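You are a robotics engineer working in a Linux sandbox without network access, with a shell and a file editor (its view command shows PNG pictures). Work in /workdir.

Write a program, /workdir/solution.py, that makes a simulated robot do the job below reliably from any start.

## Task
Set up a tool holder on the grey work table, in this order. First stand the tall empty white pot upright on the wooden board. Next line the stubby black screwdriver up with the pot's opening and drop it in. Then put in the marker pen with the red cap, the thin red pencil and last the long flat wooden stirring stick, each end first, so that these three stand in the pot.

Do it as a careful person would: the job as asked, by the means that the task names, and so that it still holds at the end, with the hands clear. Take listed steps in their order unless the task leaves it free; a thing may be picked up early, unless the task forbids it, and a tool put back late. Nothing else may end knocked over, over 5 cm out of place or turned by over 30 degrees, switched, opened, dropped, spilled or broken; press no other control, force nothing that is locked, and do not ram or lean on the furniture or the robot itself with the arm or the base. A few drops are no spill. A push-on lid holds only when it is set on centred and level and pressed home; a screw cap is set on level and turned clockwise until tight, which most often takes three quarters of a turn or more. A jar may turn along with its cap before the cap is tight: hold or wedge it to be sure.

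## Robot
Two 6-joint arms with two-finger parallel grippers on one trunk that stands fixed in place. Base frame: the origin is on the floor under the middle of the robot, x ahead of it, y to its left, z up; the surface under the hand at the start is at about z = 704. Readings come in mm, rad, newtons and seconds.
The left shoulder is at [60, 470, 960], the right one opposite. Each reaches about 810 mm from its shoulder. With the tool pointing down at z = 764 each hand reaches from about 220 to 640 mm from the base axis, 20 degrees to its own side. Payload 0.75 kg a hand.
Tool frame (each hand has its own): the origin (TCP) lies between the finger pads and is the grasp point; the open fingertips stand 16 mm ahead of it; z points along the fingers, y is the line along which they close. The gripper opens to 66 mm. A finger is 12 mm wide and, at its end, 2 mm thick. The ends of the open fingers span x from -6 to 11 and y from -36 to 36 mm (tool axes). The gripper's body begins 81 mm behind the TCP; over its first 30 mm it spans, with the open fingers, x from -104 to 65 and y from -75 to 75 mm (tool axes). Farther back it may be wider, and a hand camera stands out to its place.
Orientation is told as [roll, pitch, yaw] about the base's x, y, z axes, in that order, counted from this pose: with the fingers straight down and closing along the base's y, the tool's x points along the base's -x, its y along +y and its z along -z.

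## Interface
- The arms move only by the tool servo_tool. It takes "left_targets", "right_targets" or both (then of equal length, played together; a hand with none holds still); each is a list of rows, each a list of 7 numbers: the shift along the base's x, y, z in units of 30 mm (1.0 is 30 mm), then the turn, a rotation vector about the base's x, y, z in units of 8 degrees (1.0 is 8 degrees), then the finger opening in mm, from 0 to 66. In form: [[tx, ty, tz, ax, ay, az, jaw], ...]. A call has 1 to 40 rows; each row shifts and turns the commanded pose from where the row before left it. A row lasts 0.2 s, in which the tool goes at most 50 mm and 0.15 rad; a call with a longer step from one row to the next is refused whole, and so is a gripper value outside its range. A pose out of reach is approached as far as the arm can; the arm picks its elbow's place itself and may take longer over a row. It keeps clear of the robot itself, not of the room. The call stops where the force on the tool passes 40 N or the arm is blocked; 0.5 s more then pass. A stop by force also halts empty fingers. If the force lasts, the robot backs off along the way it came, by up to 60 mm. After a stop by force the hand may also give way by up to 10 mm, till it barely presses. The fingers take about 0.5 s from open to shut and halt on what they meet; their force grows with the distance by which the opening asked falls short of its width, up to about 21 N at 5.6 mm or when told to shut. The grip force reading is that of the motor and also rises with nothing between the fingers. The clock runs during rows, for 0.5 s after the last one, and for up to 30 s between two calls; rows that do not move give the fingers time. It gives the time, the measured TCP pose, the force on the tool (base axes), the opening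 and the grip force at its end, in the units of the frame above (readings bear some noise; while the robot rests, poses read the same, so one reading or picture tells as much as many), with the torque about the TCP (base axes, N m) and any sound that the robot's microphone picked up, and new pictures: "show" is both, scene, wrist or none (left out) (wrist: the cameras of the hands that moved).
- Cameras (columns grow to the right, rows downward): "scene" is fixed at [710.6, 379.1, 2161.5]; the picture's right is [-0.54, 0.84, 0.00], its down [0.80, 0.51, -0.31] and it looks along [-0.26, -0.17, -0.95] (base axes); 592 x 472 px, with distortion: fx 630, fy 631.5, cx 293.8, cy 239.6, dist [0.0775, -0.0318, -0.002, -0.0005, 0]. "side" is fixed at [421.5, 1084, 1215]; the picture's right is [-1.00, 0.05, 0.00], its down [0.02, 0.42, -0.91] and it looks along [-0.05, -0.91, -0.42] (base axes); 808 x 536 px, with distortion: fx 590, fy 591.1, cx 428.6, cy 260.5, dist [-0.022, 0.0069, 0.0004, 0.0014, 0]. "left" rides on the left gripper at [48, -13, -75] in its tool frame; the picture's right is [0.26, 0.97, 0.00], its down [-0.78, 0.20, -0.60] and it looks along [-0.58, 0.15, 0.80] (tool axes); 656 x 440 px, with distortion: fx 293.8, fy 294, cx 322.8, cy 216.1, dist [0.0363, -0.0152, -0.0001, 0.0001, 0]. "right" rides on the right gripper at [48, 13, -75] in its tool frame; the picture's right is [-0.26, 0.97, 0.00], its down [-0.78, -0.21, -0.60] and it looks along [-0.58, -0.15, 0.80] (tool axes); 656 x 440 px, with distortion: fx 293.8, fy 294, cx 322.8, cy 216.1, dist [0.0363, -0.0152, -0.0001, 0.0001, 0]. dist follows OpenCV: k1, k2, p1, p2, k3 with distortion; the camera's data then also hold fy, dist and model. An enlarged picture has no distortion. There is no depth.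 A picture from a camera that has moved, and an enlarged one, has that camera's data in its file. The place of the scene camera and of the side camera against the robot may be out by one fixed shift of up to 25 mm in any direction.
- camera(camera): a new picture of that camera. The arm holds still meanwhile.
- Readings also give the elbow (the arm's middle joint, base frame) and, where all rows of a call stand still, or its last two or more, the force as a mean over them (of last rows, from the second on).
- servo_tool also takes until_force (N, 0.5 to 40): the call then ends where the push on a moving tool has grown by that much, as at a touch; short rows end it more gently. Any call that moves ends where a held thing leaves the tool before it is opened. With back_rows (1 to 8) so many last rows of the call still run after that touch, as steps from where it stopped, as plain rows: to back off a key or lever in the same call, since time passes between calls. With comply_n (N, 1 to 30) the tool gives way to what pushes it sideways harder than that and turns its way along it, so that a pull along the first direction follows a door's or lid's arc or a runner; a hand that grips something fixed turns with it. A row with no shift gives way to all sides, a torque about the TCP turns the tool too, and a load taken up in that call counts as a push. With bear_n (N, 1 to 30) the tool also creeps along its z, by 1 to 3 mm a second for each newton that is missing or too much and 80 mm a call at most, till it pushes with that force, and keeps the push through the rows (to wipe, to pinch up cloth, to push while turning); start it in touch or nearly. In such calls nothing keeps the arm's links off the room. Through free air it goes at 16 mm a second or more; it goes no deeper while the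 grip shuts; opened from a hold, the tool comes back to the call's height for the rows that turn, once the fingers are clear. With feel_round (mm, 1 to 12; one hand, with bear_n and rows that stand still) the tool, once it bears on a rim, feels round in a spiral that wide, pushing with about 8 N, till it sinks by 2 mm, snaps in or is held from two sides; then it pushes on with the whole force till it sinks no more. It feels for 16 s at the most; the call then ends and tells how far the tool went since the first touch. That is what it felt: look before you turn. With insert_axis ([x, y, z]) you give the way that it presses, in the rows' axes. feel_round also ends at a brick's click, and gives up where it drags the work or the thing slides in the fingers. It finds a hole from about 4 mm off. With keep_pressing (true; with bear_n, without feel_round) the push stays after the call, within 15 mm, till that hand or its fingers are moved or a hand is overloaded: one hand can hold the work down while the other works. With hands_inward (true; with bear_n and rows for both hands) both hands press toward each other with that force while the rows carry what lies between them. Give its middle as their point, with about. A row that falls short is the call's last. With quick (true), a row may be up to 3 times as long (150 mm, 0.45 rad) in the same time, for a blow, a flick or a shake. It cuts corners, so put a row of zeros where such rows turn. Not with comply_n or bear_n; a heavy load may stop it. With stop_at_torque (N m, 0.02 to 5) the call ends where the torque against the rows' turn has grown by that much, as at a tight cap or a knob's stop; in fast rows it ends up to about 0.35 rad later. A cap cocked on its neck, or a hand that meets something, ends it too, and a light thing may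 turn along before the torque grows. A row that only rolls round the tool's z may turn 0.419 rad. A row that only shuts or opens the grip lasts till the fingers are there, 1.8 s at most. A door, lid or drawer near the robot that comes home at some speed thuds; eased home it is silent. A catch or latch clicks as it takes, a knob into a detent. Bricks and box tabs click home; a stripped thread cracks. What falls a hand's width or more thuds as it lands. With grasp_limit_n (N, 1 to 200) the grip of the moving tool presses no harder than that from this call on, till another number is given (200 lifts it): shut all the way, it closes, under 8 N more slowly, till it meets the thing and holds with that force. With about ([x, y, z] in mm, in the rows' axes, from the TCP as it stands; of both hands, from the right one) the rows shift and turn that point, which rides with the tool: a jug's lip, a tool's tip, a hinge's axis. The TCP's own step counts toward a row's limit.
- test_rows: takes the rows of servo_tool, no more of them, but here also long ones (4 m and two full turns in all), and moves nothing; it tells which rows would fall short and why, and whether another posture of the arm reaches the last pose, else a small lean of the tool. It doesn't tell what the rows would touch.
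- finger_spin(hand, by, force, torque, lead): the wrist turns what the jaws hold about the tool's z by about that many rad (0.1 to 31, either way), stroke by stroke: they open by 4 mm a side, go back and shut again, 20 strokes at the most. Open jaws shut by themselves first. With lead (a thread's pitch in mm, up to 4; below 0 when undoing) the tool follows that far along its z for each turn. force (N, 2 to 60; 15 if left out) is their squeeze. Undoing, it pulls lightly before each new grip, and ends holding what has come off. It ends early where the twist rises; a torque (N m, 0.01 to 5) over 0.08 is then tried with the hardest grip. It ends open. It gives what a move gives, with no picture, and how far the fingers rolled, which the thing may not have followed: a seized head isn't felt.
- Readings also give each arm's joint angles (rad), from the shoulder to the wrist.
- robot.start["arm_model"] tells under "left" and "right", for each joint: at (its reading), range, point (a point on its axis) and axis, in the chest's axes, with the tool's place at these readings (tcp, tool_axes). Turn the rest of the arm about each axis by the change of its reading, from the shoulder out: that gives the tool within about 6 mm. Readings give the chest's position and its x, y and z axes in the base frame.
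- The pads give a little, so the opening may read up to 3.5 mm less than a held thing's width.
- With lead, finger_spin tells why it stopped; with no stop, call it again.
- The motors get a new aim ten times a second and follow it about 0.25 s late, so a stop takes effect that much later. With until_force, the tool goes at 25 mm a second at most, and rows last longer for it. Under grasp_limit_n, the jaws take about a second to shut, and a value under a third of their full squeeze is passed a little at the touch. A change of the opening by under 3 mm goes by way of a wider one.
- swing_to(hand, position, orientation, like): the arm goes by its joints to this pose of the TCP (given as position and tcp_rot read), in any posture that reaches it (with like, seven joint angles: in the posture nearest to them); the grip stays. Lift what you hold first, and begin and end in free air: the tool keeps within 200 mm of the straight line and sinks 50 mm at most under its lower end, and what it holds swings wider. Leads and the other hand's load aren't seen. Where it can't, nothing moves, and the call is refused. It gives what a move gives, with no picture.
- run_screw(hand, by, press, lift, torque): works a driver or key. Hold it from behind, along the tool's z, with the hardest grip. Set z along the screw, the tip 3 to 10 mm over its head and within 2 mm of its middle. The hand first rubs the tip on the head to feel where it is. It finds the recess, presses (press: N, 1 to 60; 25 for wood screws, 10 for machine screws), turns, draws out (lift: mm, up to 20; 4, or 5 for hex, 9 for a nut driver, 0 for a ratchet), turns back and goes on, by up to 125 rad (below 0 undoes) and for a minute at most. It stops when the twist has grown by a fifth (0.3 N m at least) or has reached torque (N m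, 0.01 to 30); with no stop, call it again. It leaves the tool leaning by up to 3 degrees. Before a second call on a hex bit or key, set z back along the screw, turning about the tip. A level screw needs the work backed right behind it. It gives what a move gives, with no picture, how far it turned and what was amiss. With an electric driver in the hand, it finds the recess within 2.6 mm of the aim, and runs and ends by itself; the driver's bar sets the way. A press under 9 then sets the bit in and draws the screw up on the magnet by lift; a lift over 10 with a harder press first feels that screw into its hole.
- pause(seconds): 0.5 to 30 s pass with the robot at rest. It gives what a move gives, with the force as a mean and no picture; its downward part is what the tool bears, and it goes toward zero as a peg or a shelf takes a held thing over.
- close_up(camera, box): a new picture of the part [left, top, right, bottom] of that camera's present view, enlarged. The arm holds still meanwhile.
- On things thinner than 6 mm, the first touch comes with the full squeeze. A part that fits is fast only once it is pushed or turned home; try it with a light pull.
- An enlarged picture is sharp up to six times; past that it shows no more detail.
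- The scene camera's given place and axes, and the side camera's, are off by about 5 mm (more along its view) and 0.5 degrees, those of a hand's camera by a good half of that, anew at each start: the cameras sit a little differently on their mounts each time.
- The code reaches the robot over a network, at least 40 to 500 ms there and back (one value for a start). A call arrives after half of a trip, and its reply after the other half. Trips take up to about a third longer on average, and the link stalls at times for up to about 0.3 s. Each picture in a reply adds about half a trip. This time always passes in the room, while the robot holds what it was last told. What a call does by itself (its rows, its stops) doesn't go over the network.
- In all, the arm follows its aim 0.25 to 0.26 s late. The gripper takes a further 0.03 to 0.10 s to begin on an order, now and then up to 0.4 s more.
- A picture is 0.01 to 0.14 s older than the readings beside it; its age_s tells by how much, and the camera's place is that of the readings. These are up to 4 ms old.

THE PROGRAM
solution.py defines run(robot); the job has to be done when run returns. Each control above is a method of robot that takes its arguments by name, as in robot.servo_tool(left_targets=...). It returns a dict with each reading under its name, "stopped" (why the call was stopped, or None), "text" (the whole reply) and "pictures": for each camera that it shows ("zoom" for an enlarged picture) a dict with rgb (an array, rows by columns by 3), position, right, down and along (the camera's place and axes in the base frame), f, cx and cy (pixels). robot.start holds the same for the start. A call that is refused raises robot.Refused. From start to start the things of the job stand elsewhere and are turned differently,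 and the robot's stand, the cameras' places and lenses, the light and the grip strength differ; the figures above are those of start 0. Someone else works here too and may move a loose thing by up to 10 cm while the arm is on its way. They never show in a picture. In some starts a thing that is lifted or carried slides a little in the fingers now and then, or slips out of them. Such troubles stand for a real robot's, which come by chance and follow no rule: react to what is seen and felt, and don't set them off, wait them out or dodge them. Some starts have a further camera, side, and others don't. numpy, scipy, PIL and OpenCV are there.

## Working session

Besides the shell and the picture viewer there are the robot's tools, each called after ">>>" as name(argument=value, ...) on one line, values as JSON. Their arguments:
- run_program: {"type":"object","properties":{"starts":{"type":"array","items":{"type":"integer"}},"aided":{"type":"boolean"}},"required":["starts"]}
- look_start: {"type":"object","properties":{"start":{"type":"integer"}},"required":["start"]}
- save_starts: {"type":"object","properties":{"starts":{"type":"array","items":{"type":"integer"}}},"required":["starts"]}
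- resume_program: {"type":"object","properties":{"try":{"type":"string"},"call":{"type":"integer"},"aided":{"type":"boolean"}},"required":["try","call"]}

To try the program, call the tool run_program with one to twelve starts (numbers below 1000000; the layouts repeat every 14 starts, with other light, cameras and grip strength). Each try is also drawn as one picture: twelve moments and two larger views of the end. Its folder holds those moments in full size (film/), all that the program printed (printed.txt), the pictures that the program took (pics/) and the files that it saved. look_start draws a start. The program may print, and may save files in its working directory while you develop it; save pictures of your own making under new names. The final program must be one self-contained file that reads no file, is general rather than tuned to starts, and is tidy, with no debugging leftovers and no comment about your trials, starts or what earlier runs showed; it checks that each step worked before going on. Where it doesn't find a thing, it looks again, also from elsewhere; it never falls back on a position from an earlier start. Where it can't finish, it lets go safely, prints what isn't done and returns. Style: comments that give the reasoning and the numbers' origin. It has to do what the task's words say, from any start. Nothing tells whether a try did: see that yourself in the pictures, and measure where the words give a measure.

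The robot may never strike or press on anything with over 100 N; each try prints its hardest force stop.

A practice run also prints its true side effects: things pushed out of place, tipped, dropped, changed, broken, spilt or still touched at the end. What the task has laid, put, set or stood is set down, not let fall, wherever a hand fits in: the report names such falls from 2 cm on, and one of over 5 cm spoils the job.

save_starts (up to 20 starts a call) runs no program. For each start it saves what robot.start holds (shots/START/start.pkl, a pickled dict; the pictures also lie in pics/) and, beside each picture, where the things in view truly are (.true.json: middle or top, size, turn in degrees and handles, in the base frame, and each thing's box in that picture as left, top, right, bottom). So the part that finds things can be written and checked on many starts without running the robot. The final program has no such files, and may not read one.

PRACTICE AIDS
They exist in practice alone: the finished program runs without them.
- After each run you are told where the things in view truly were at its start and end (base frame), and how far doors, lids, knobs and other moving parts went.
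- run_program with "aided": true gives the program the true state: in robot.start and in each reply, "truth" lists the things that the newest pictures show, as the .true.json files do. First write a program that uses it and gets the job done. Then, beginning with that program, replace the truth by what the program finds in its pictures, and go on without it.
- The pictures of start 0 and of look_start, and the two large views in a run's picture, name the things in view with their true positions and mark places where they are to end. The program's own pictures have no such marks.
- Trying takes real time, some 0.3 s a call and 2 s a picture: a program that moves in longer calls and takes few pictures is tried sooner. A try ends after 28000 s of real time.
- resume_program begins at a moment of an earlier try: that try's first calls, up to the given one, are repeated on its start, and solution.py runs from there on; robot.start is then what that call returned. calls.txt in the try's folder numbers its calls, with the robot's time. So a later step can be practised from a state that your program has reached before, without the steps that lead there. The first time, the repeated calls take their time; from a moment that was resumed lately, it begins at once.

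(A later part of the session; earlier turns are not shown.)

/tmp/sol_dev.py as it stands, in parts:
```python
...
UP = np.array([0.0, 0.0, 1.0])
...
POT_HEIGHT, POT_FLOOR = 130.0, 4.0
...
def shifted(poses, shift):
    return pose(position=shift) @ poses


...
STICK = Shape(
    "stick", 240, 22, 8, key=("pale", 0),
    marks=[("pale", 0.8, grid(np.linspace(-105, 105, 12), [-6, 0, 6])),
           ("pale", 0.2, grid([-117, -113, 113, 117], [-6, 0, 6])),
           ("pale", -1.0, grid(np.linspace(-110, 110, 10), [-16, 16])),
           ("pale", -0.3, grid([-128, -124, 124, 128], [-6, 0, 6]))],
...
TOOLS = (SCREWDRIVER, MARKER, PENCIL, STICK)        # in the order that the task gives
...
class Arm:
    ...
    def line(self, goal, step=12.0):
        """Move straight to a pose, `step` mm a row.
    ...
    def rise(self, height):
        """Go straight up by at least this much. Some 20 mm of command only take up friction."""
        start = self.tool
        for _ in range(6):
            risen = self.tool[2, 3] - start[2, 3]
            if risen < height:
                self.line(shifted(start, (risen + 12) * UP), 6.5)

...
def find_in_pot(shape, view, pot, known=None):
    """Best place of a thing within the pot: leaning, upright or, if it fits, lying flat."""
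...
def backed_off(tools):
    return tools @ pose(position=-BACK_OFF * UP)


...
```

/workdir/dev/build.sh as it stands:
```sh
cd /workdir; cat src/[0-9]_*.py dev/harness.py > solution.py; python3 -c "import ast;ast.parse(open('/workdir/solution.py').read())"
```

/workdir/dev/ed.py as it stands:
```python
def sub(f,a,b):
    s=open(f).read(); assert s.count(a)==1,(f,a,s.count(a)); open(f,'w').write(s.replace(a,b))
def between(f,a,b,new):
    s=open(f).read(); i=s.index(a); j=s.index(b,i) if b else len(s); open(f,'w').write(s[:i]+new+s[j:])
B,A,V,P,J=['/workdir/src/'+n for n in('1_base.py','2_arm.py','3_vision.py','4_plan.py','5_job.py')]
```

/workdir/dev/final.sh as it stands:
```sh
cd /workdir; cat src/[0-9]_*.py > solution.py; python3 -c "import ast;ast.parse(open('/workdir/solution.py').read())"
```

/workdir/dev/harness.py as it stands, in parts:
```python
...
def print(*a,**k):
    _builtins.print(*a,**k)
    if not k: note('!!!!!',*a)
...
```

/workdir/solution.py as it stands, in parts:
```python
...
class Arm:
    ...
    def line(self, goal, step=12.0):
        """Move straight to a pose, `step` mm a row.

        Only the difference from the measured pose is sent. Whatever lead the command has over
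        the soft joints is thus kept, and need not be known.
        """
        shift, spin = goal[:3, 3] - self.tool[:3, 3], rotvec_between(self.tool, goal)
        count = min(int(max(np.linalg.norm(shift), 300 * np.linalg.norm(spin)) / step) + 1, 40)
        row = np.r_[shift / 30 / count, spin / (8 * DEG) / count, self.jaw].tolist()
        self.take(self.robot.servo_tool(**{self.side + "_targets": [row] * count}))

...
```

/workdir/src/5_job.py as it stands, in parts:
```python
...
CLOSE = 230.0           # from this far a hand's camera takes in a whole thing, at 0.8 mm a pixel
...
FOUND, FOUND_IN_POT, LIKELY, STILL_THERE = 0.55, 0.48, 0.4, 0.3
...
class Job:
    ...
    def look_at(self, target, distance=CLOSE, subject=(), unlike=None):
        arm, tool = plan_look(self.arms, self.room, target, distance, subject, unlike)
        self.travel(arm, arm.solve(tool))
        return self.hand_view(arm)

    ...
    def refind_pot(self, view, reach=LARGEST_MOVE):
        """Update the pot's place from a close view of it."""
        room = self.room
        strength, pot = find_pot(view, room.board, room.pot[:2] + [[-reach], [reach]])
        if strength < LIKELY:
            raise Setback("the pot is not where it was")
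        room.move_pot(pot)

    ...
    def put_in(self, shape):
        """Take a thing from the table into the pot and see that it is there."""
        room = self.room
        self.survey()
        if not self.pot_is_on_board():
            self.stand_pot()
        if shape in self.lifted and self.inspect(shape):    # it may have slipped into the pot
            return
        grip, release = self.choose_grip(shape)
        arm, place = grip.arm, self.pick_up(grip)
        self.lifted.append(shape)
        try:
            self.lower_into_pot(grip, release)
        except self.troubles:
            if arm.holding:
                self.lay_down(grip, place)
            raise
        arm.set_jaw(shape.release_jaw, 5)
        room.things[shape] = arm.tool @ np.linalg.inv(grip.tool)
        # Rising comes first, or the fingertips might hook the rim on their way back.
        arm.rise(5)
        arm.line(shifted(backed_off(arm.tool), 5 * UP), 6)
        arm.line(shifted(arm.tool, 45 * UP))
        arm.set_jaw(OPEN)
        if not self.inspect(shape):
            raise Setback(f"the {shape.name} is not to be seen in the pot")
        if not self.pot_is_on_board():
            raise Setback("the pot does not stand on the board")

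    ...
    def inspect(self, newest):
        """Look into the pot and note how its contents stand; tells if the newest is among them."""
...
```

>>> run_program(starts=[80,81,82,83,84,85,86,87,88,89,90,91])

```text
start 80: the program ran to its end; ended at 432 s after 311 calls; force stops 0; side effects: none; picture: runs/032_start80/film.png
truly, at the start (base frame, mm): mixing pot middle [378.0, 102.0, 769.0], turned 111.0 degrees; sample board middle [388.0, -146.0, 710.0], turned -76.0 degrees; stubby screwdriver middle [491.0, -536.0, 720.0], turned 80.0 degrees; marker pen middle [418.0, -383.0, 713.0], turned 1.0 degrees; pencil middle [384.0, -516.0, 708.0], turned -43.0 degrees; stirring stick middle [473.0, 360.0, 708.0], turned 116.0 degrees
truly, at the end (base frame, mm): mixing pot middle [366.0, -150.0, 781.0], turned 119.0 degrees; sample board middle [388.0, -146.0, 710.0], turned -76.0 degrees; stubby screwdriver middle [363.0, -146.0, 736.0], turned -22.0 degrees; marker pen middle [385.0, -186.0, 787.0], turned 128.0 degrees; pencil middle [385.0, -100.0, 805.0], turned -90.0 degrees; stirring stick middle [358.0, -204.0, 834.0], turned 103.0 degrees; lifter lever middle [359.0, -650.0, 766.0], turned to 48.0 degrees (shut 48.0, open 0.0); suction lifter middle [380.0, -650.0, 760.0], turned -90.0 degrees
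truly, parts that move: lifter lever turns from 48 (shut) to 0 (open) degrees: 48 at the start, 48 to 48 on the way, 48 at the end
Setback while putting in the screwdriver: the screwdriver is not where it was

start 81: the program ran to its end; ended at 476 s after 345 calls; force stops 0; side effects: none; picture: runs/032_start81/film.png
truly, at the start (base frame, mm): mixing pot middle [386.0, 234.0, 769.0], turned -111.0 degrees; sample board middle [384.0, -40.0, 710.0], turned -22.0 degrees; stubby screwdriver middle [485.0, -446.0, 720.0], turned 116.0 degrees; marker pen middle [315.0, -263.0, 713.0], turned 98.0 degrees; pencil middle [522.0, -279.0, 708.0], turned 76.0 degrees; stirring stick middle [453.0, 461.0, 708.0], turned 38.0 degrees
truly, at the end (base frame, mm): mixing pot middle [377.0, -48.0, 781.0], turned -113.0 degrees; sample board middle [384.0, -40.0, 710.0], turned -22.0 degrees; stubby screwdriver middle [372.0, -47.0, 736.0], turned -28.0 degrees; marker pen middle [411.0, -27.0, 787.0], turned -159.0 degrees; pencil middle [348.0, -92.0, 805.0], turned 52.0 degrees; stirring stick middle [383.0, -104.0, 840.0], turned 93.0 degrees; lifter lever middle [359.0, -600.0, 766.0], turned to 48.0 degrees (shut 48.0, open 0.0); suction lifter middle [380.0, -600.0, 760.0], turned -90.0 degrees
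truly, parts that move: lifter lever turns from 48 (shut) to 0 (open) degrees: 48 at the start, 48 to 48 on the way, 48 at the end
Setback while putting in the marker: stopped (right hand): the held thing left the tool; the commanded pose is now the measured one

start 82: the program ran to its end; ended at 427 s after 311 calls; force stops 0; side effects: none; picture: runs/032_start82/film.png
truly, at the start (base frame, mm): mixing pot middle [424.0, 144.0, 769.0], turned -7.0 degrees; sample board middle [462.0, -81.0, 710.0], turned -18.0 degrees; stubby screwdriver middle [424.0, -487.0, 720.0], turned 55.0 degrees; marker pen middle [332.0, -227.0, 713.0], turned -180.0 degrees; pencil middle [351.0, -327.0, 708.0], turned 13.0 degrees; stirring stick middle [325.0, 360.0, 708.0], turned 57.0 degrees
truly, at the end (base frame, mm): mixing pot middle [451.0, -73.0, 781.0], turned 28.0 degrees; sample board middle [462.0, -81.0, 710.0], turned -18.0 degrees; stubby screwdriver middle [451.0, -65.0, 737.0], turned -30.0 degrees; marker pen middle [474.0, -103.0, 787.0], turned 125.0 degrees; pencil middle [403.0, -94.0, 805.0], turned -158.0 degrees; stirring stick middle [477.0, -23.0, 837.0], turned 68.0 degrees; lifter lever middle [358.0, -650.0, 766.0], turned to 48.0 degrees (shut 48.0, open 0.0); suction lifter middle [380.0, -650.0, 760.0], turned -90.0 degrees
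truly, parts that move: lifter lever turns from 48 (shut) to 0 (open) degrees: 48 at the start, 48 to 48 on the way, 48 at the end

start 83: the program ran to its end; ended at 416 s after 328 calls; force stops 0; side effects: none; picture: runs/032_start83/film.png
truly, at the start (base frame, mm): mixing pot middle [375.0, 244.0, 769.0], turned -174.0 degrees; sample board middle [400.0, 47.0, 710.0], turned 173.0 degrees; stubby screwdriver middle [352.0, -345.0, 720.0], turned -113.0 degrees; marker pen middle [355.0, -146.0, 713.0], turned -47.0 degrees; pencil middle [343.0, -235.0, 708.0], turned -8.0 degrees; stirring stick middle [458.0, 413.0, 708.0], turned 29.0 degrees
truly, at the end (base frame, mm): mixing pot middle [390.0, 53.0, 781.0], turned -170.0 degrees; sample board middle [400.0, 47.0, 710.0], turned 173.0 degrees; stubby screwdriver middle [388.0, 59.0, 736.0], turned -23.0 degrees; marker pen middle [389.0, 19.0, 786.0], turned 92.0 degrees; pencil middle [432.0, 80.0, 804.0], turned 32.0 degrees; stirring stick middle [388.0, 110.0, 839.0], turned -72.0 degrees; lifter lever middle [358.0, -600.0, 766.0], turned to 48.0 degrees (shut 48.0, open 0.0); suction lifter middle [380.0, -600.0, 760.0], turned -90.0 degrees
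truly, parts that move: lifter lever turns from 48 (shut) to 0 (open) degrees: 48 at the start, 48 to 48 on the way, 48 at the end

start 84: the program ran to its end; ended at 380 s after 305 calls; force stops 0; side effects: none; picture: runs/032_start84/film.png
truly, at the start (base frame, mm): mixing pot middle [526.0, 339.0, 769.0], turned 16.0 degrees; sample board middle [458.0, 29.0, 710.0], turned -172.0 degrees; stubby screwdriver middle [353.0, -187.0, 720.0], turned -175.0 degrees; marker pen middle [364.0, -133.0, 713.0], turned 176.0 degrees; pencil middle [505.0, -195.0, 708.0], turned -170.0 degrees; stirring stick middle [466.0, 543.0, 708.0], turned -21.0 degrees
truly, at the end (base frame, mm): mixing pot middle [469.0, 31.0, 781.0], turned 18.0 degrees; sample board middle [458.0, 29.0, 710.0], turned -172.0 degrees; stubby screwdriver middle [467.0, 41.0, 736.0], turned -152.0 degrees; marker pen middle [507.0, 11.0, 787.0], turned -12.0 degrees; pencil middle [434.0, -7.0, 805.0], turned -137.0 degrees; stirring stick middle [420.0, 58.0, 840.0], turned -5.0 degrees; lifter lever middle [408.0, -700.0, 766.0], turned to 48.0 degrees (shut 48.0, open 0.0); suction lifter middle [430.0, -700.0, 760.0], turned -90.0 degrees
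truly, parts that move: lifter lever turns from 48 (shut) to 0 (open) degrees: 48 at the start, 48 to 48 on the way, 48 at the end

start 85: the program ran to its end; ended at 389 s after 324 calls; force stops 0; side effects: none; picture: runs/032_start85/film.png
truly, at the start (base frame, mm): mixing pot middle [471.0, 279.0, 769.0], turned -174.0 degrees; sample board middle [389.0, 36.0, 710.0], turned 98.0 degrees; stubby screwdriver middle [377.0, -335.0, 720.0], turned 61.0 degrees; marker pen middle [430.0, -120.0, 713.0], turned 0.0 degrees; pencil middle [512.0, -280.0, 708.0], turned -144.0 degrees; stirring stick middle [519.0, 475.0, 708.0], turned 123.0 degrees
truly, at the end (base frame, mm): mixing pot middle [393.0, 32.0, 781.0], turned -170.0 degrees; sample board middle [389.0, 36.0, 710.0], turned 98.0 degrees; stubby screwdriver middle [390.0, 25.0, 734.0], turned 121.0 degrees; marker pen middle [409.0, 64.0, 786.0], turned -122.0 degrees; pencil middle [359.0, -6.0, 805.0], turned -123.0 degrees; stirring stick middle [421.0, 18.0, 815.0], turned -17.0 degrees; lifter lever middle [409.0, -700.0, 766.0], turned to 48.0 degrees (shut 48.0, open 0.0); suction lifter middle [430.0, -700.0, 760.0], turned -90.0 degrees
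truly, parts that move: lifter lever turns from 48 (shut) to 0 (open) degrees: 48 at the start, 48 to 48 on the way, 48 at the end

start 86: the program ran to its end; ended at 472 s after 364 calls; force stops 0; side effects: none; picture: runs/032_start86/film.png
truly, at the start (base frame, mm): mixing pot middle [365.0, 486.0, 769.0], turned 38.0 degrees; sample board middle [381.0, 100.0, 710.0], turned 66.0 degrees; stubby screwdriver middle [510.0, -226.0, 720.0], turned -4.0 degrees; marker pen middle [402.0, -93.0, 713.0], turned -14.0 degrees; pencil middle [307.0, -185.0, 708.0], turned 24.0 degrees; stirring stick middle [393.0, 610.0, 708.0], turned 2.0 degrees; tiling sponge middle [630.0, 575.0, 727.0]
truly, at the end (base frame, mm): mixing pot middle [386.0, 104.0, 781.0], turned 37.0 degrees; sample board middle [381.0, 100.0, 710.0], turned 66.0 degrees; stubby screwdriver middle [389.0, 106.0, 736.0], turned -122.0 degrees; marker pen middle [390.0, 105.0, 769.0], turned -155.0 degrees; pencil middle [367.0, 96.0, 788.0], turned 138.0 degrees; stirring stick middle [439.0, 91.0, 839.0], turned 0.0 degrees; lifter lever middle [359.0, -600.0, 766.0], turned to 48.0 degrees (shut 48.0, open 0.0); suction lifter middle [380.0, -600.0, 760.0], turned -90.0 degrees
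truly, parts that move: lifter lever turns from 48 (shut) to 0 (open) degrees: 48 at the start, 48 to 48 on the way, 48 at the end
Setback while putting in the screwdriver: the screwdriver is not where it was

start 87: the program ran to its end; ended at 412 s after 325 calls; force stops 0; side effects: none; picture: runs/032_start87/film.png
truly, at the start (base frame, mm): mixing pot middle [403.0, 213.0, 769.0], turned -82.0 degrees; sample board middle [415.0, -41.0, 710.0], turned 16.0 degrees; stubby screwdriver middle [451.0, -349.0, 720.0], turned -22.0 degrees; marker pen middle [585.0, -186.0, 713.0], turned 77.0 degrees; pencil middle [427.0, -245.0, 708.0], turned 144.0 degrees; stirring stick middle [438.0, 470.0, 708.0], turned -101.0 degrees
truly, at the end (base frame, mm): mixing pot middle [406.0, -38.0, 781.0], turned -81.0 degrees; sample board middle [415.0, -41.0, 710.0], turned 16.0 degrees; stubby screwdriver middle [400.0, -42.0, 736.0], turned -9.0 degrees; marker pen middle [415.0, 0.0, 787.0], turned -103.0 degrees; pencil middle [380.0, -83.0, 805.0], turned 57.0 degrees; stirring stick middle [429.0, -87.0, 834.0], turned 112.0 degrees; lifter lever middle [408.0, -650.0, 766.0], turned to 48.0 degrees (shut 48.0, open 0.0); suction lifter middle [430.0, -650.0, 760.0], turned -90.0 degrees
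truly, parts that move: lifter lever turns from 48 (shut) to 0 (open) degrees: 48 at the start, 48 to 48 on the way, 48 at the end
Setback while putting in the screwdriver: the screwdriver is not where it was

start 88: the program ran to its end; ended at 370 s after 294 calls; force stops 0; side effects: none; picture: runs/032_start88/film.png
truly, at the start (base frame, mm): mixing pot middle [333.0, 179.0, 769.0], turned -178.0 degrees; sample board middle [381.0, -52.0, 710.0], turned 147.0 degrees; stubby screwdriver middle [312.0, -480.0, 720.0], turned -143.0 degrees; marker pen middle [509.0, -245.0, 713.0], turned 21.0 degrees; pencil middle [476.0, -419.0, 708.0], turned -69.0 degrees; stirring stick middle [439.0, 316.0, 708.0], turned -164.0 degrees; tiling sponge middle [630.0, 275.0, 727.0]
truly, at the end (base frame, mm): mixing pot middle [373.0, -43.0, 781.0], turned -175.0 degrees; sample board middle [381.0, -52.0, 710.0], turned 147.0 degrees; stubby screwdriver middle [370.0, -39.0, 736.0], turned -30.0 degrees; marker pen middle [407.0, -20.0, 787.0], turned -153.0 degrees; pencil middle [347.0, -89.0, 805.0], turned 66.0 degrees; stirring stick middle [375.0, -96.0, 833.0], turned -83.0 degrees
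truly, parts that move: lifter lever turns from 48 (shut) to 0 (open) degrees: 48 at the start, 48 to 48 on the way, 48 at the end

start 89: the program ran to its end; ended at 397 s after 309 calls; force stops 0; side effects: none; picture: runs/032_start89/film.png
truly, at the start (base frame, mm): mixing pot middle [431.0, 372.0, 769.0], turned 57.0 degrees; sample board middle [465.0, 92.0, 710.0], turned -28.0 degrees; stubby screwdriver middle [465.0, -342.0, 720.0], turned -4.0 degrees; marker pen middle [380.0, -97.0, 713.0], turned 156.0 degrees; pencil middle [446.0, -285.0, 708.0], turned 175.0 degrees; stirring stick middle [397.0, 521.0, 708.0], turned 6.0 degrees
truly, at the end (base frame, mm): mixing pot middle [467.0, 100.0, 781.0], turned 56.0 degrees; sample board middle [465.0, 92.0, 710.0], turned -28.0 degrees; stubby screwdriver middle [458.0, 103.0, 732.0], turned -86.0 degrees; marker pen middle [506.0, 89.0, 787.0], turned -15.0 degrees; pencil middle [417.0, 84.0, 805.0], turned -173.0 degrees; stirring stick middle [518.0, 124.0, 838.0], turned 24.0 degrees; lifter lever middle [408.0, -700.0, 766.0], turned to 48.0 degrees (shut 48.0, open 0.0); suction lifter middle [430.0, -700.0, 760.0], turned -90.0 degrees
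truly, parts that move: lifter lever turns from 48 (shut) to 0 (open) degrees: 48 at the start, 48 to 48 on the way, 48 at the end

start 90: the program ran to its end; ended at 509 s after 348 calls; force stops 0; side effects: none; picture: runs/032_start90/film.png
truly, at the start (base frame, mm): mixing pot middle [486.0, 91.0, 769.0], turned 78.0 degrees; sample board middle [407.0, -137.0, 710.0], turned 2.0 degrees; stubby screwdriver middle [476.0, -505.0, 720.0], turned -133.0 degrees; marker pen middle [555.0, -293.0, 713.0], turned 162.0 degrees; pencil middle [361.0, -325.0, 708.0], turned -144.0 degrees; stirring stick middle [482.0, 283.0, 708.0], turned 10.0 degrees
truly, at the end (base frame, mm): mixing pot middle [406.0, -149.0, 781.0], turned 70.0 degrees; sample board middle [407.0, -137.0, 710.0], turned 2.0 degrees; stubby screwdriver middle [409.0, -154.0, 737.0], turned 87.0 degrees; marker pen middle [378.0, -127.0, 786.0], turned 136.0 degrees; pencil middle [454.0, -134.0, 804.0], turned 24.0 degrees; stirring stick middle [354.0, -148.0, 834.0], turned -25.0 degrees; lifter lever middle [409.0, -650.0, 766.0], turned to 48.0 degrees (shut 48.0, open 0.0); suction lifter middle [430.0, -650.0, 760.0], turned -90.0 degrees
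truly, parts that move: lifter lever turns from 48 (shut) to 0 (open) degrees: 48 at the start, 48 to 48 on the way, 48 at the end
Setback while standing the pot on the board: the pot is not where it was

start 91: the program ran to its end; ended at 405 s after 302 calls; force stops 0; side effects: none; picture: runs/032_start91/film.png
truly, at the start (base frame, mm): mixing pot middle [418.0, 339.0, 769.0], turned 97.0 degrees; sample board middle [345.0, 134.0, 710.0], turned 170.0 degrees; stubby screwdriver middle [305.0, -129.0, 720.0], turned -103.0 degrees; marker pen middle [389.0, -24.0, 713.0], turned 171.0 degrees; pencil middle [474.0, -193.0, 708.0], turned -103.0 degrees; stirring stick middle [359.0, 495.0, 708.0], turned -11.0 degrees
truly, at the end (base frame, mm): mixing pot middle [346.0, 141.0, 781.0], turned 100.0 degrees; sample board middle [345.0, 134.0, 710.0], turned 170.0 degrees; stubby screwdriver middle [338.0, 145.0, 734.0], turned -104.0 degrees; marker pen middle [383.0, 132.0, 787.0], turned -21.0 degrees; pencil middle [303.0, 113.0, 805.0], turned -152.0 degrees; stirring stick middle [377.0, 149.0, 815.0], turned 2.0 degrees; lifter lever middle [358.0, -600.0, 766.0], turned to 48.0 degrees (shut 48.0, open 0.0); suction lifter middle [380.0, -600.0, 760.0], turned -90.0 degrees
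truly, parts that move: lifter lever turns from 48 (shut) to 0 (open) degrees: 48 at the start, 48 to 48 on the way, 48 at the end
```

```bash
cd /workdir; cmp solution.py bak/final_032.py && echo same; for s in 86 85 91; do ls runs/032_start$s/pics/*.png | tail -16 | xargs -n1 basename | tr '\n' ' '; echo; done; cat dev/mont.py
```

```text
same
235_scene.png 239_right.png 252_left.png 269_zoom.png 290_left.png 294_scene.png 295_zoom.png 299_right.png 302_right.png 320_zoom.png 346_left.png 350_scene.png 353_left.png 357_left.png 376_zoom.png 401_left.png 
181_scene.png 185_right.png 191_right.png 214_zoom.png 245_left.png 249_scene.png 253_right.png 259_right.png 277_zoom.png 304_left.png 308_scene.png 312_left.png 316_left.png 336_zoom.png 357_left.png 360_left.png 
175_left.png 178_scene.png 183_left.png 192_left.png 212_zoom.png 233_left.png 238_scene.png 242_right.png 248_right.png 268_zoom.png 293_left.png 296_scene.png 298_left.png 302_left.png 319_zoom.png 338_left.png 
import sys,cv2,numpy as np
def mont(files,out,cols=3,w=640,h=480,labels=None):
    ims=[]
    for i,f in enumerate(files):
        im=cv2.imread(f) if isinstance(f,str) else f
        if im is None: im=np.zeros((h,w,3),np.uint8)
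        s=min(w/im.shape[1],h/im.shape[0])
        im=cv2.resize(im,None,fx=s,fy=s,interpolation=cv2.INTER_AREA if s<1 else cv2.INTER_CUBIC)
        c=np.zeros((h,w,3),np.uint8); c[:min(h,im.shape[0]),:min(w,im.shape[1])]=im[:h,:w]
        lab=labels[i] if labels else (f[-40:] if isinstance(f,str) else str(i))
        cv2.putText(c,lab,(5,15),0,0.5,(0,255,255),1)
        ims.append(c)
    while len(ims)%cols: ims.append(np.zeros((h,w,3),np.uint8))
    cv2.imwrite(out,np.vstack([np.hstack(ims[i:i+cols]) for i in range(0,len(ims),cols)]))
if __name__=='__main__':
    mont(sys.argv[3:],sys.argv[1],int(sys.argv[2]))
```

```bash
cd /workdir/runs; python3 ../dev/mont.py /tmp/m86.png 3 032_start86/pics/{269_zoom,290_left,320_zoom,346_left,376_zoom,401_left}.png; python3 ../dev/mont.py /tmp/m85.png 3 032_start85/pics/{304_left,336_zoom,357_left}.png 032_start91/pics/{293_left,319_zoom,338_left}.png
```

```text
(no output)
```

View /tmp/m86.png

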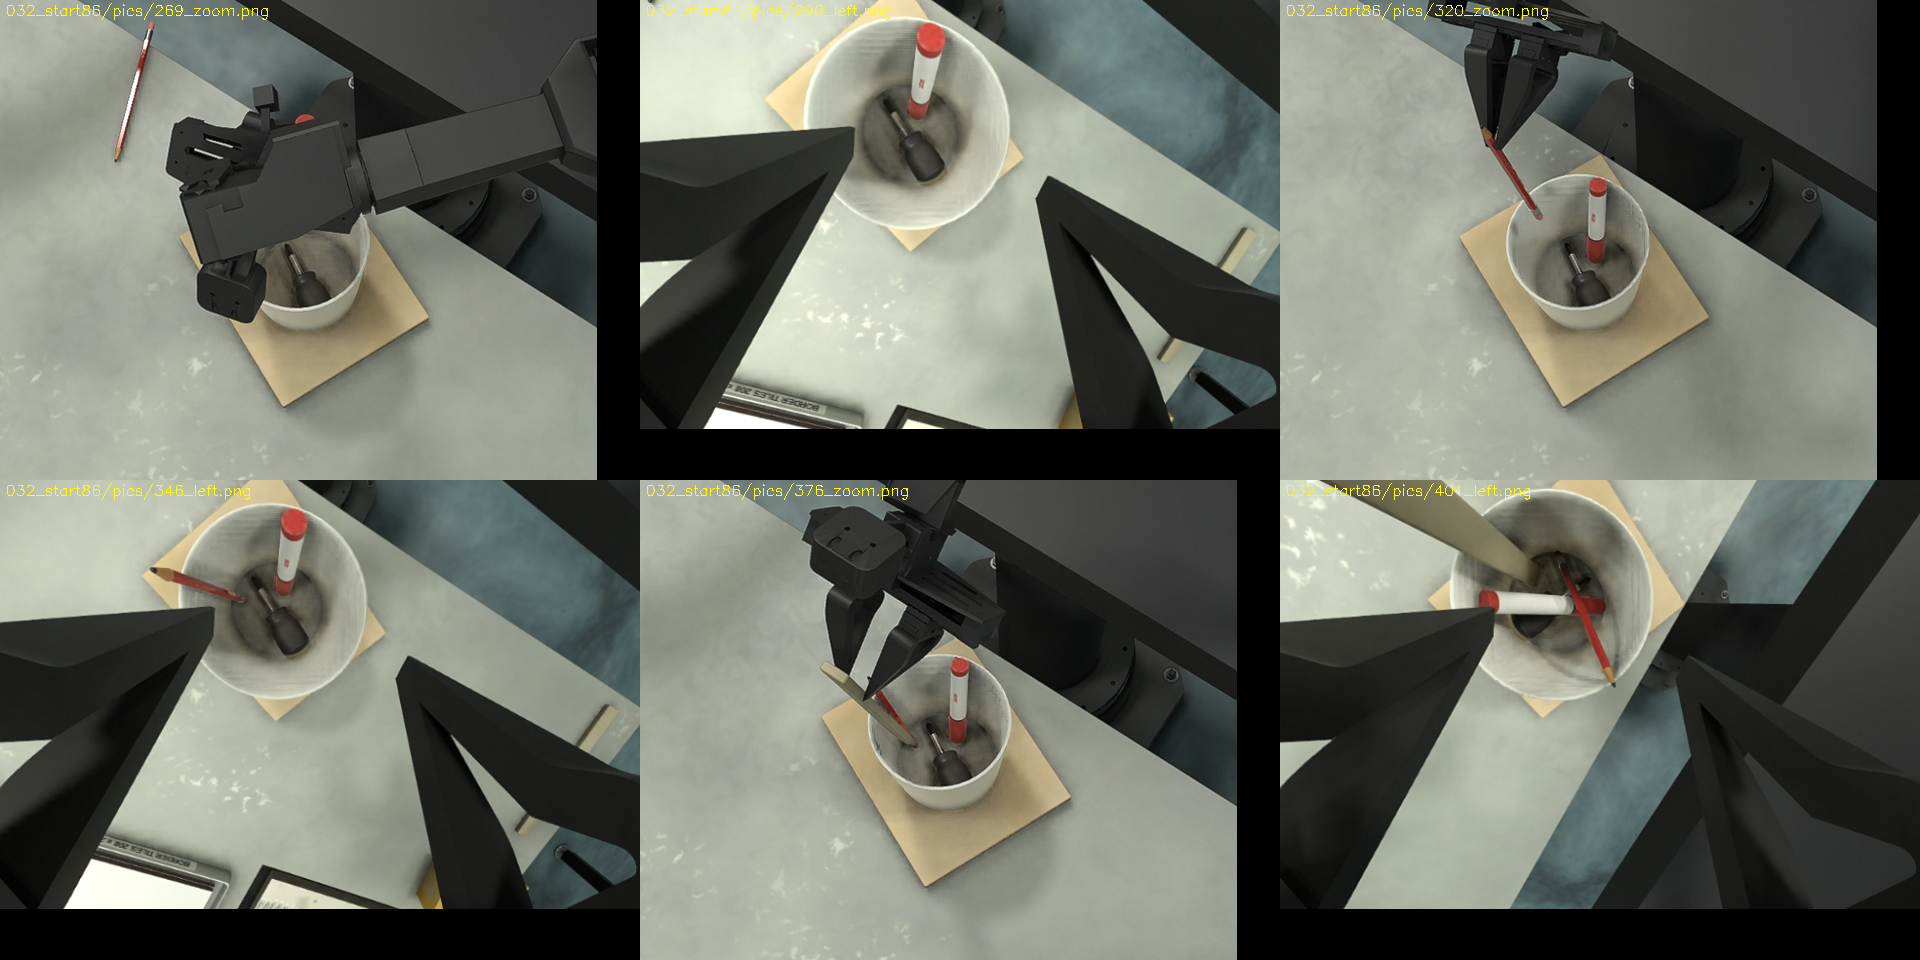

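View /tmp/m85.png

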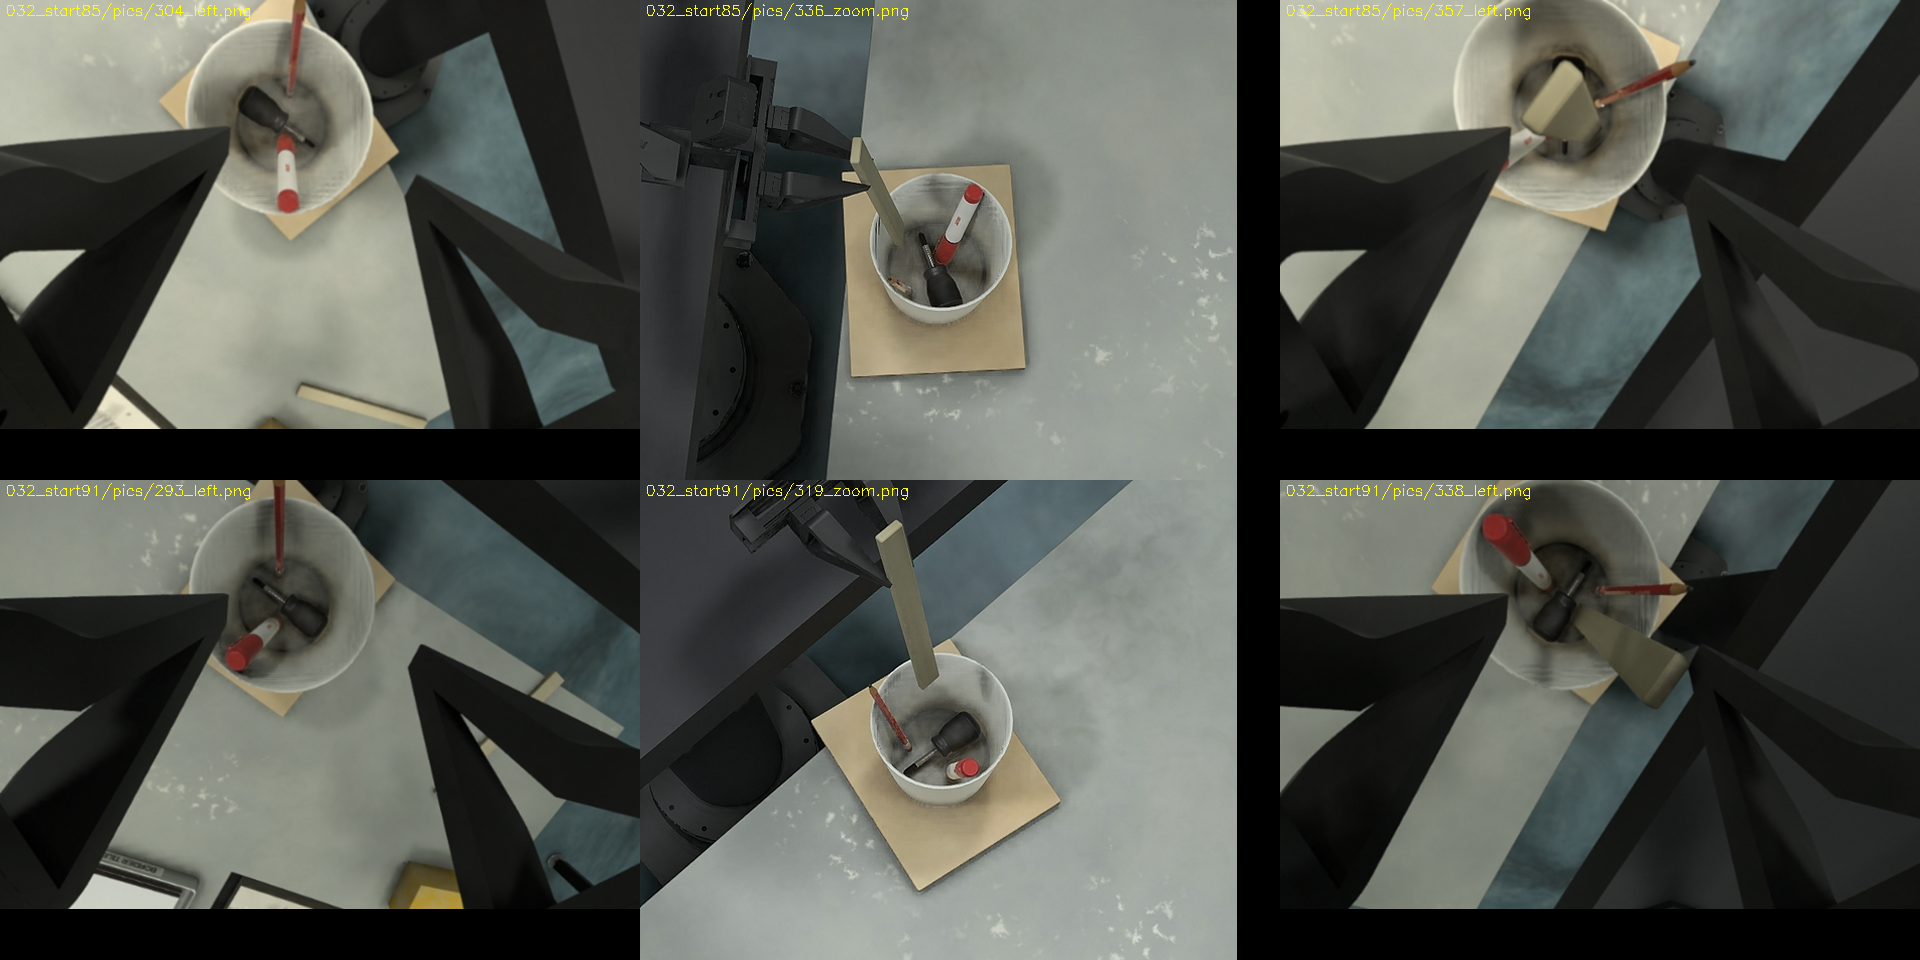

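```bash
cd /workdir; for s in 86 85 91; do tail -32 runs/032_start$s/calls.txt | sed 's/ s / /;s/servo_tool/S/' | tr '\n' ';'; echo; echo; done; cat > /workdir/dev/peek.py <<'E'
def run(robot):
    s=robot.start
    for h in('left','right'): print(h,s[h+'_position'],s[h+'_ft_force'],s[h+'_gripper_width'])
    for t in robot.camera(camera='scene').get('truth') or []:
        if any(w in t['name'] for w in('mixing pot','screwdriver','pen','stick')): print(t['name'],t['centre'],t['yaw'],t['tilt'],t['foot_top_z'])
E
cp dev/peek.py solution.py
```

```text
332 430.4 swing_to;333 431.8 swing_to;334 432.9 swing_to;335 433.8 S;336 434.0 close_up;337 435.4 S;338 436.3 S;339 437.2 S;340 440.7 S;341 441.8 S;342 443.1 S;343 444.5 S;344 445.6 S;345 446.7 S;346 447.6 S;347 448.5 S;348 449.4 S;349 450.3 S;350 451.2 S;351 454.2 S;352 455.3 S;353 456.4 S;354 457.5 S;355 459.6 S;356 461.1 S;357 462.4 S;358 464.2 swing_to;359 465.7 swing_to;360 465.9 camera;361 468.7 swing_to;362 470.2 swing_to;363 471.8 swing_to;

293 348.0 swing_to;294 349.6 swing_to;295 351.2 swing_to;296 352.3 swing_to;297 353.1 S;298 354.0 S;299 354.1 close_up;300 355.4 S;301 356.3 S;302 359.9 S;303 360.8 S;304 362.0 S;305 363.2 S;306 364.3 S;307 365.1 S;308 366.0 S;309 368.5 S;310 369.5 S;311 370.5 S;312 372.6 S;313 374.0 S;314 375.2 S;315 376.3 swing_to;316 378.0 swing_to;317 379.7 swing_to;318 379.8 camera;319 382.3 swing_to;320 383.6 swing_to;321 383.7 camera;322 386.0 swing_to;323 387.3 swing_to;324 388.6 swing_to;

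271 359.0 S;272 360.0 S;273 361.4 S;274 363.6 S;275 365.1 swing_to;276 366.4 swing_to;277 367.8 swing_to;278 369.2 swing_to;279 370.6 swing_to;280 371.5 S;281 371.8 close_up;282 373.2 S;283 376.9 S;284 377.9 S;285 379.3 S;286 380.6 S;287 381.9 S;288 382.8 S;289 383.8 S;290 386.6 S;291 387.8 S;292 389.0 S;293 391.1 S;294 392.7 S;295 394.1 S;296 395.3 swing_to;297 397.1 swing_to;298 398.9 swing_to;299 399.2 camera;300 402.1 swing_to;301 403.6 swing_to;302 405.2 swing_to;
```

```bash
cd /workdir; cat > dev/peek.py <<'E'
import numpy as np
from scipy.spatial.transform import Rotation as R
def run(robot):
    s=robot.start; last={}
    h=min(('left','right'),key=lambda h:s[h+'_gripper_width'])
    def show(tag,r):
        out=[]
        for t in robot.camera(camera='scene').get('truth') or []:
            if any(w in t['name'] for w in('mixing pot','screwdriver','pen','stick')):
                key=(tuple(int(x) for x in t['centre']),t.get('yaw'),t.get('tilt'),t.get('foot_top_z'))
                if last.get(t['name'])!=key: out.append('%s %s'%(t['name'].split()[-1],key)); last[t['name']]=key
        print(tag,r[h+'_position'],r[h+'_ft_force'],r[h+'_gripper_width'],*out)
    print(s[h+'_tcp_rot']); show('start',s); robot.camera(camera=h)
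    w=s[h+'_gripper_width']; ws=list(np.linspace(w,52,int((52-w)/5)+2)[1:])+[52]
    show('open',robot.servo_tool(**{h+'_targets':[[0]*6+[float(x)] for x in ws]})); robot.camera(camera=h)
    for _ in range(2): show('rise',robot.servo_tool(**{h+'_targets':[[0,0,.2,0,0,0,52]]*2}))
    z=R.from_euler('xyz',s[h+'_tcp_rot']).as_matrix()@[0,0,1.]
    show('back',robot.servo_tool(**{h+'_targets':[list((35*z+[0,0,5])/30/7)+[0,0,0,52]]*7}))
    show('up',robot.servo_tool(**{h+'_targets':[[0,0,.375,0,0,0,52]]*4}))
E
cp dev/peek.py solution.py
```

```text
(no output)
```

>>> resume_program(try="032_start86", call=350, aided=true)

```text
start 86: the program ran to its end; ended at 463 s after 13 calls; force stops 0; side effects: none; picture: runs/033_start86/film.png
truly, at the start (base frame, mm): mixing pot middle [365.0, 486.0, 769.0], turned 38.0 degrees; sample board middle [381.0, 100.0, 710.0], turned 66.0 degrees; stubby screwdriver middle [510.0, -226.0, 720.0], turned -4.0 degrees; marker pen middle [402.0, -93.0, 713.0], turned -14.0 degrees; pencil middle [307.0, -185.0, 708.0], turned 24.0 degrees; stirring stick middle [393.0, 610.0, 708.0], turned 2.0 degrees; tiling sponge middle [630.0, 575.0, 727.0]
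truly, at the end (base frame, mm): mixing pot middle [385.0, 104.0, 781.0], turned 38.0 degrees; sample board middle [381.0, 100.0, 710.0], turned 66.0 degrees; stubby screwdriver middle [395.0, 102.0, 736.0], turned -122.0 degrees; marker pen middle [347.0, 92.0, 787.0], turned 18.0 degrees; pencil middle [392.0, 52.0, 805.0], turned -90.0 degrees; stirring stick middle [438.0, 90.0, 839.0], turned -1.0 degrees; lifter lever middle [359.0, -600.0, 766.0], turned to 48.0 degrees (shut 48.0, open 0.0); suction lifter middle [380.0, -600.0, 760.0], turned -90.0 degrees
truly, parts that move: lifter lever turns from 48 (shut) to 0 (open) degrees: 48 at the start, 48 to 48 on the way, 48 at the end
[-0.001, -0.867, -0.042]
start [432.2, 86.2, 909.7] [-3.6, 9.4, 3.2] 20.8 pot ((385, 104, 781), 38.0, 0, [716.0, 846.0]) screwdriver ((395, 102, 736), -122.0, 0, [720.0, 753.0]) pen ((347, 92, 787), 19.0, 76, [719.0, 855.0]) pencil ((392, 52, 805), -90.0, 91, [720.0, 890.0]) stick ((438, 91, 839), 0.0, 81, [720.0, 958.0])
open [431.7, 86.2, 909.4] [-4.4, 8.3, -0.6] 52.1 pen ((347, 92, 787), 18.0, 76, [719.0, 855.0]) stick ((438, 90, 839), -1.0, 80, [720.0, 958.0])
rise [429.8, 89.1, 907.7] [-3.7, 9.6, -3.0] 52.1
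rise [428.2, 89.2, 908.7] [0.7, 0.8, -8.9] 52.1
back [405.2, 86.9, 940.2] [9.0, -15.1, -4.7] 52.1
up [403.6, 88.8, 980.4] [1.6, -1.0, -8.9] 52.1
```

>>> resume_program(try="032_start85", call=308, aided=true)

```text
start 85: the program ran to its end; ended at 376 s after 13 calls; force stops 0; side effects: none; picture: runs/034_start85/film.png
truly, at the start (base frame, mm): mixing pot middle [471.0, 279.0, 769.0], turned -174.0 degrees; sample board middle [389.0, 36.0, 710.0], turned 98.0 degrees; stubby screwdriver middle [377.0, -335.0, 720.0], turned 61.0 degrees; marker pen middle [430.0, -120.0, 713.0], turned 0.0 degrees; pencil middle [512.0, -280.0, 708.0], turned -144.0 degrees; stirring stick middle [519.0, 475.0, 708.0], turned 123.0 degrees
truly, at the end (base frame, mm): mixing pot middle [393.0, 32.0, 781.0], turned -170.0 degrees; sample board middle [389.0, 36.0, 710.0], turned 98.0 degrees; stubby screwdriver middle [389.0, 25.0, 734.0], turned 121.0 degrees; marker pen middle [409.0, 64.0, 786.0], turned -122.0 degrees; pencil middle [358.0, -6.0, 805.0], turned -124.0 degrees; stirring stick middle [336.0, 35.0, 839.0], turned 178.0 degrees; lifter lever middle [409.0, -700.0, 766.0], turned to 48.0 degrees (shut 48.0, open 0.0); suction lifter middle [430.0, -700.0, 760.0], turned -90.0 degrees
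truly, parts that move: lifter lever turns from 48 (shut) to 0 (open) degrees: 48 at the start, 48 to 48 on the way, 48 at the end
[0.187, -1.377, -0.227]
start [309.9, 21.8, 911.8] [-2.2, 13.6, 5.7] 21.0 pot ((393, 32, 781), -170.0, 0, [716.0, 846.0]) screwdriver ((389, 25, 734), 121.0, 78, [708.0, 761.0]) pen ((409, 64, 786), -122.0, 72, [719.0, 854.0]) pencil ((358, -6, 805), -124.0, 97, [719.0, 890.0]) stick ((337, 34, 839), -179.0, 99, [720.0, 958.0])
open [309.8, 21.1, 911.1] [-0.7, 9.3, 4.3] 52.0 pencil ((358, -6, 805), -124.0, 97, [720.0, 890.0]) stick ((336, 35, 839), 178.0, 100, [720.0, 958.0])
rise [309.8, 21.8, 910.5] [0.8, 4.1, -5.0] 52.0
rise [310.0, 21.6, 917.0] [1.5, -4.5, -9.1] 52.0
back [278.0, 21.1, 933.1] [1.7, -16.4, -9.4] 52.0
up [277.1, 21.5, 973.6] [1.7, 0.0, -9.7] 52.0
```

>>> resume_program(try="032_start91", call=289, aided=true)

```text
start 91: the program ran to its end; ended at 396 s after 13 calls; force stops 0; side effects: none; picture: runs/035_start91/film.png
truly, at the start (base frame, mm): mixing pot middle [418.0, 339.0, 769.0], turned 97.0 degrees; sample board middle [345.0, 134.0, 710.0], turned 170.0 degrees; stubby screwdriver middle [305.0, -129.0, 720.0], turned -103.0 degrees; marker pen middle [389.0, -24.0, 713.0], turned 171.0 degrees; pencil middle [474.0, -193.0, 708.0], turned -103.0 degrees; stirring stick middle [359.0, 495.0, 708.0], turned -11.0 degrees
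truly, at the end (base frame, mm): mixing pot middle [346.0, 141.0, 781.0], turned 100.0 degrees; sample board middle [345.0, 134.0, 710.0], turned 170.0 degrees; stubby screwdriver middle [338.0, 145.0, 734.0], turned -104.0 degrees; marker pen middle [384.0, 132.0, 787.0], turned -19.0 degrees; pencil middle [303.0, 114.0, 805.0], turned -154.0 degrees; stirring stick middle [291.0, 152.0, 836.0], turned 175.0 degrees; lifter lever middle [358.0, -600.0, 766.0], turned to 48.0 degrees (shut 48.0, open 0.0); suction lifter middle [380.0, -600.0, 760.0], turned -90.0 degrees
truly, parts that move: lifter lever turns from 48 (shut) to 0 (open) degrees: 48 at the start, 48 to 48 on the way, 48 at the end
[0.012, -1.327, -0.053]
start [265.0, 143.1, 903.4] [-2.9, 8.0, 6.7] 21.0 pot ((346, 141, 781), 100.0, 0, [716.0, 846.0]) screwdriver ((338, 145, 734), -104.0, 100, [707.0, 761.0]) pen ((384, 132, 787), -19.0, 75, [720.0, 855.0]) pencil ((303, 114, 805), -154.0, 89, [720.0, 890.0]) stick ((296, 153, 840), 180.0, 100, [721.0, 959.0])
open [265.0, 141.3, 903.0] [-1.2, 4.8, 3.0] 52.1 stick ((291, 152, 836), 175.0, 107, [720.0, 953.0])
rise [264.9, 142.1, 905.0] [-1.3, -3.2, -10.6] 52.1
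rise [264.8, 142.3, 915.7] [0.7, -4.1, -9.2] 52.1
back [233.1, 142.9, 930.7] [1.0, -9.1, -9.9] 52.1
up [232.2, 142.5, 973.8] [0.9, 1.0, -8.7] 52.1
```

```bash
cd /workdir; for d in bak/src_*; do echo $d $(grep -c "things.pop(newest" $d/5_job.py); done; sed -n '/def inspect/,/def let_go/p' bak/src_012/5_job.py; for p in 86/pics/401 85/pics/357 91/pics/338; do cut -c1-170 runs/032_start${p}_left.json; echo; done; cat > solution.py <<'E'
def run(robot):
    s=robot.start
    print(s['left_position'],s['left_tcp_rot'],s['left_gripper_width'])
E
```

```text
bak/src_009 0
bak/src_010 0
bak/src_012 0
bak/src_013 1
bak/src_014 1
bak/src_015 1
bak/src_016 1
bak/src_017 1
bak/src_019 1
bak/src_020 1
bak/src_022 1
bak/src_025 1
bak/src_032 1
    def inspect(self, newest):
        """Look into the pot and note how its contents stand; tells if the newest is among them."""
        room = self.room
        view = self.look_at(room.pot + POT_HEIGHT * UP, 230)
        self.refind_pot(view, 120)
        for shape in TOOLS[:TOOLS.index(newest) + 1]:
            score, place = find_in_pot(shape, view, room.pot)
            note('in pot',shape.name,score,place[:3,3],place[:3,0])
            if score > 0.35:
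                room.things[shape] = place
            elif shape is newest:
                room.things.pop(shape, None)
        return room.in_pot(newest)

    def let_go(self):
{"position": [382.2, 97.3, 1056.0], "right": [-0.8884, -0.4493, 0.0933], "down": [-0.4108, 0.8693, 0.2751], "along": [-0.2047, 0.2061, -0.9569], "f": 293.8, "cx": 322.8, 

{"position": [387.0, 26.0, 1042.8], "right": [-0.9005, -0.4309, 0.0598], "down": [-0.3886, 0.8585, 0.3346], "along": [-0.1954, 0.2781, -0.9405], "f": 293.8, "cx": 322.8, 

{"position": [345.4, 135.9, 1054.7], "right": [-0.8776, -0.4727, 0.0803], "down": [-0.4303, 0.8502, 0.3032], "along": [-0.2117, 0.2316, -0.9495], "f": 293.8, "cx": 322.8,
```

>>> resume_program(try="032_start86", call=357)

```text
start 86: the program ran to its end; ended at 463 s after 0 calls; force stops 0; side effects: none; picture: runs/036_start86/film.png
truly, at the start (base frame, mm): mixing pot middle [365.0, 486.0, 769.0], turned 38.0 degrees; sample board middle [381.0, 100.0, 710.0], turned 66.0 degrees; stubby screwdriver middle [510.0, -226.0, 720.0], turned -4.0 degrees; marker pen middle [402.0, -93.0, 713.0], turned -14.0 degrees; pencil middle [307.0, -185.0, 708.0], turned 24.0 degrees; stirring stick middle [393.0, 610.0, 708.0], turned 2.0 degrees; tiling sponge middle [630.0, 575.0, 727.0]
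truly, at the end (base frame, mm): mixing pot middle [385.0, 104.0, 781.0], turned 38.0 degrees; sample board middle [381.0, 100.0, 710.0], turned 66.0 degrees; stubby screwdriver middle [395.0, 102.0, 736.0], turned -122.0 degrees; marker pen middle [347.0, 92.0, 787.0], turned 18.0 degrees; pencil middle [392.0, 52.0, 805.0], turned -90.0 degrees; stirring stick middle [438.0, 90.0, 839.0], turned -1.0 degrees; lifter lever middle [359.0, -600.0, 766.0], turned to 48.0 degrees (shut 48.0, open 0.0); suction lifter middle [380.0, -600.0, 760.0], turned -90.0 degrees
truly, parts that move: lifter lever turns from 48 (shut) to 0 (open) degrees: 48 at the start, 48 to 48 on the way, 48 at the end
[409.0, 84.6, 993.4] [0.007, -0.871, -0.035] 65.8
```

```bash
cd /workdir; cat > /tmp/e.py <<'E'
import sys; sys.path.insert(0,'/workdir/dev')
from ed import *
between(J,'    def inspect(self','    def let_go','''    def inspect(self, newest):
        """Look into the pot and note how its contents stand; tells if the newest is among them."""
        room, view = self.room, None
        # The stick's top stands 115 mm over the rim, wherever it leans, so the hand stays higher.
        distance = CLOSE + 50 * (newest is STICK)
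        for _ in range(2):
            view = self.look_at(room.pot + POT_HEIGHT * UP, distance, unlike=view)
            self.refind_pot(view)
            for shape in TOOLS[:TOOLS.index(newest) + 1]:
                known = None if shape is newest else room.things.get(shape)
                score, place = find_in_pot(shape, view, room.pot, known)
                if score > FOUND_IN_POT:
                    room.things[shape] = place
                    if shape is newest:
                        return True
        room.things.pop(newest, None)
        return False

''')
sub(J,'''        room.things[shape] = arm.tool @ np.linalg.inv(grip.tool)
        # Rising comes first, or the fingertips might hook the rim on their way back.
        arm.rise(5)
        arm.line(shifted(backed_off(arm.tool), 5 * UP), 6)
        arm.line(shifted(arm.tool, 45 * UP))
''','''        room.things[shape] = arm.tool @ np.linalg.inv(grip.tool)    # for routes to keep clear of
        # Rising comes first, or the fingertips might hook the rim on their way back. They end
        # so far over the thing's top that the sag of the next swing does not bring them down on it.
        arm.rise(5)
        arm.line(shifted(backed_off(arm.tool), 5 * UP), 6)
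        arm.line(shifted(arm.tool, 75 * UP))
''')
E
python3 /tmp/e.py; sh dev/final.sh; python3 dev/lint.py; sh dev/build.sh
```

```text
unused global run
unused function run
```

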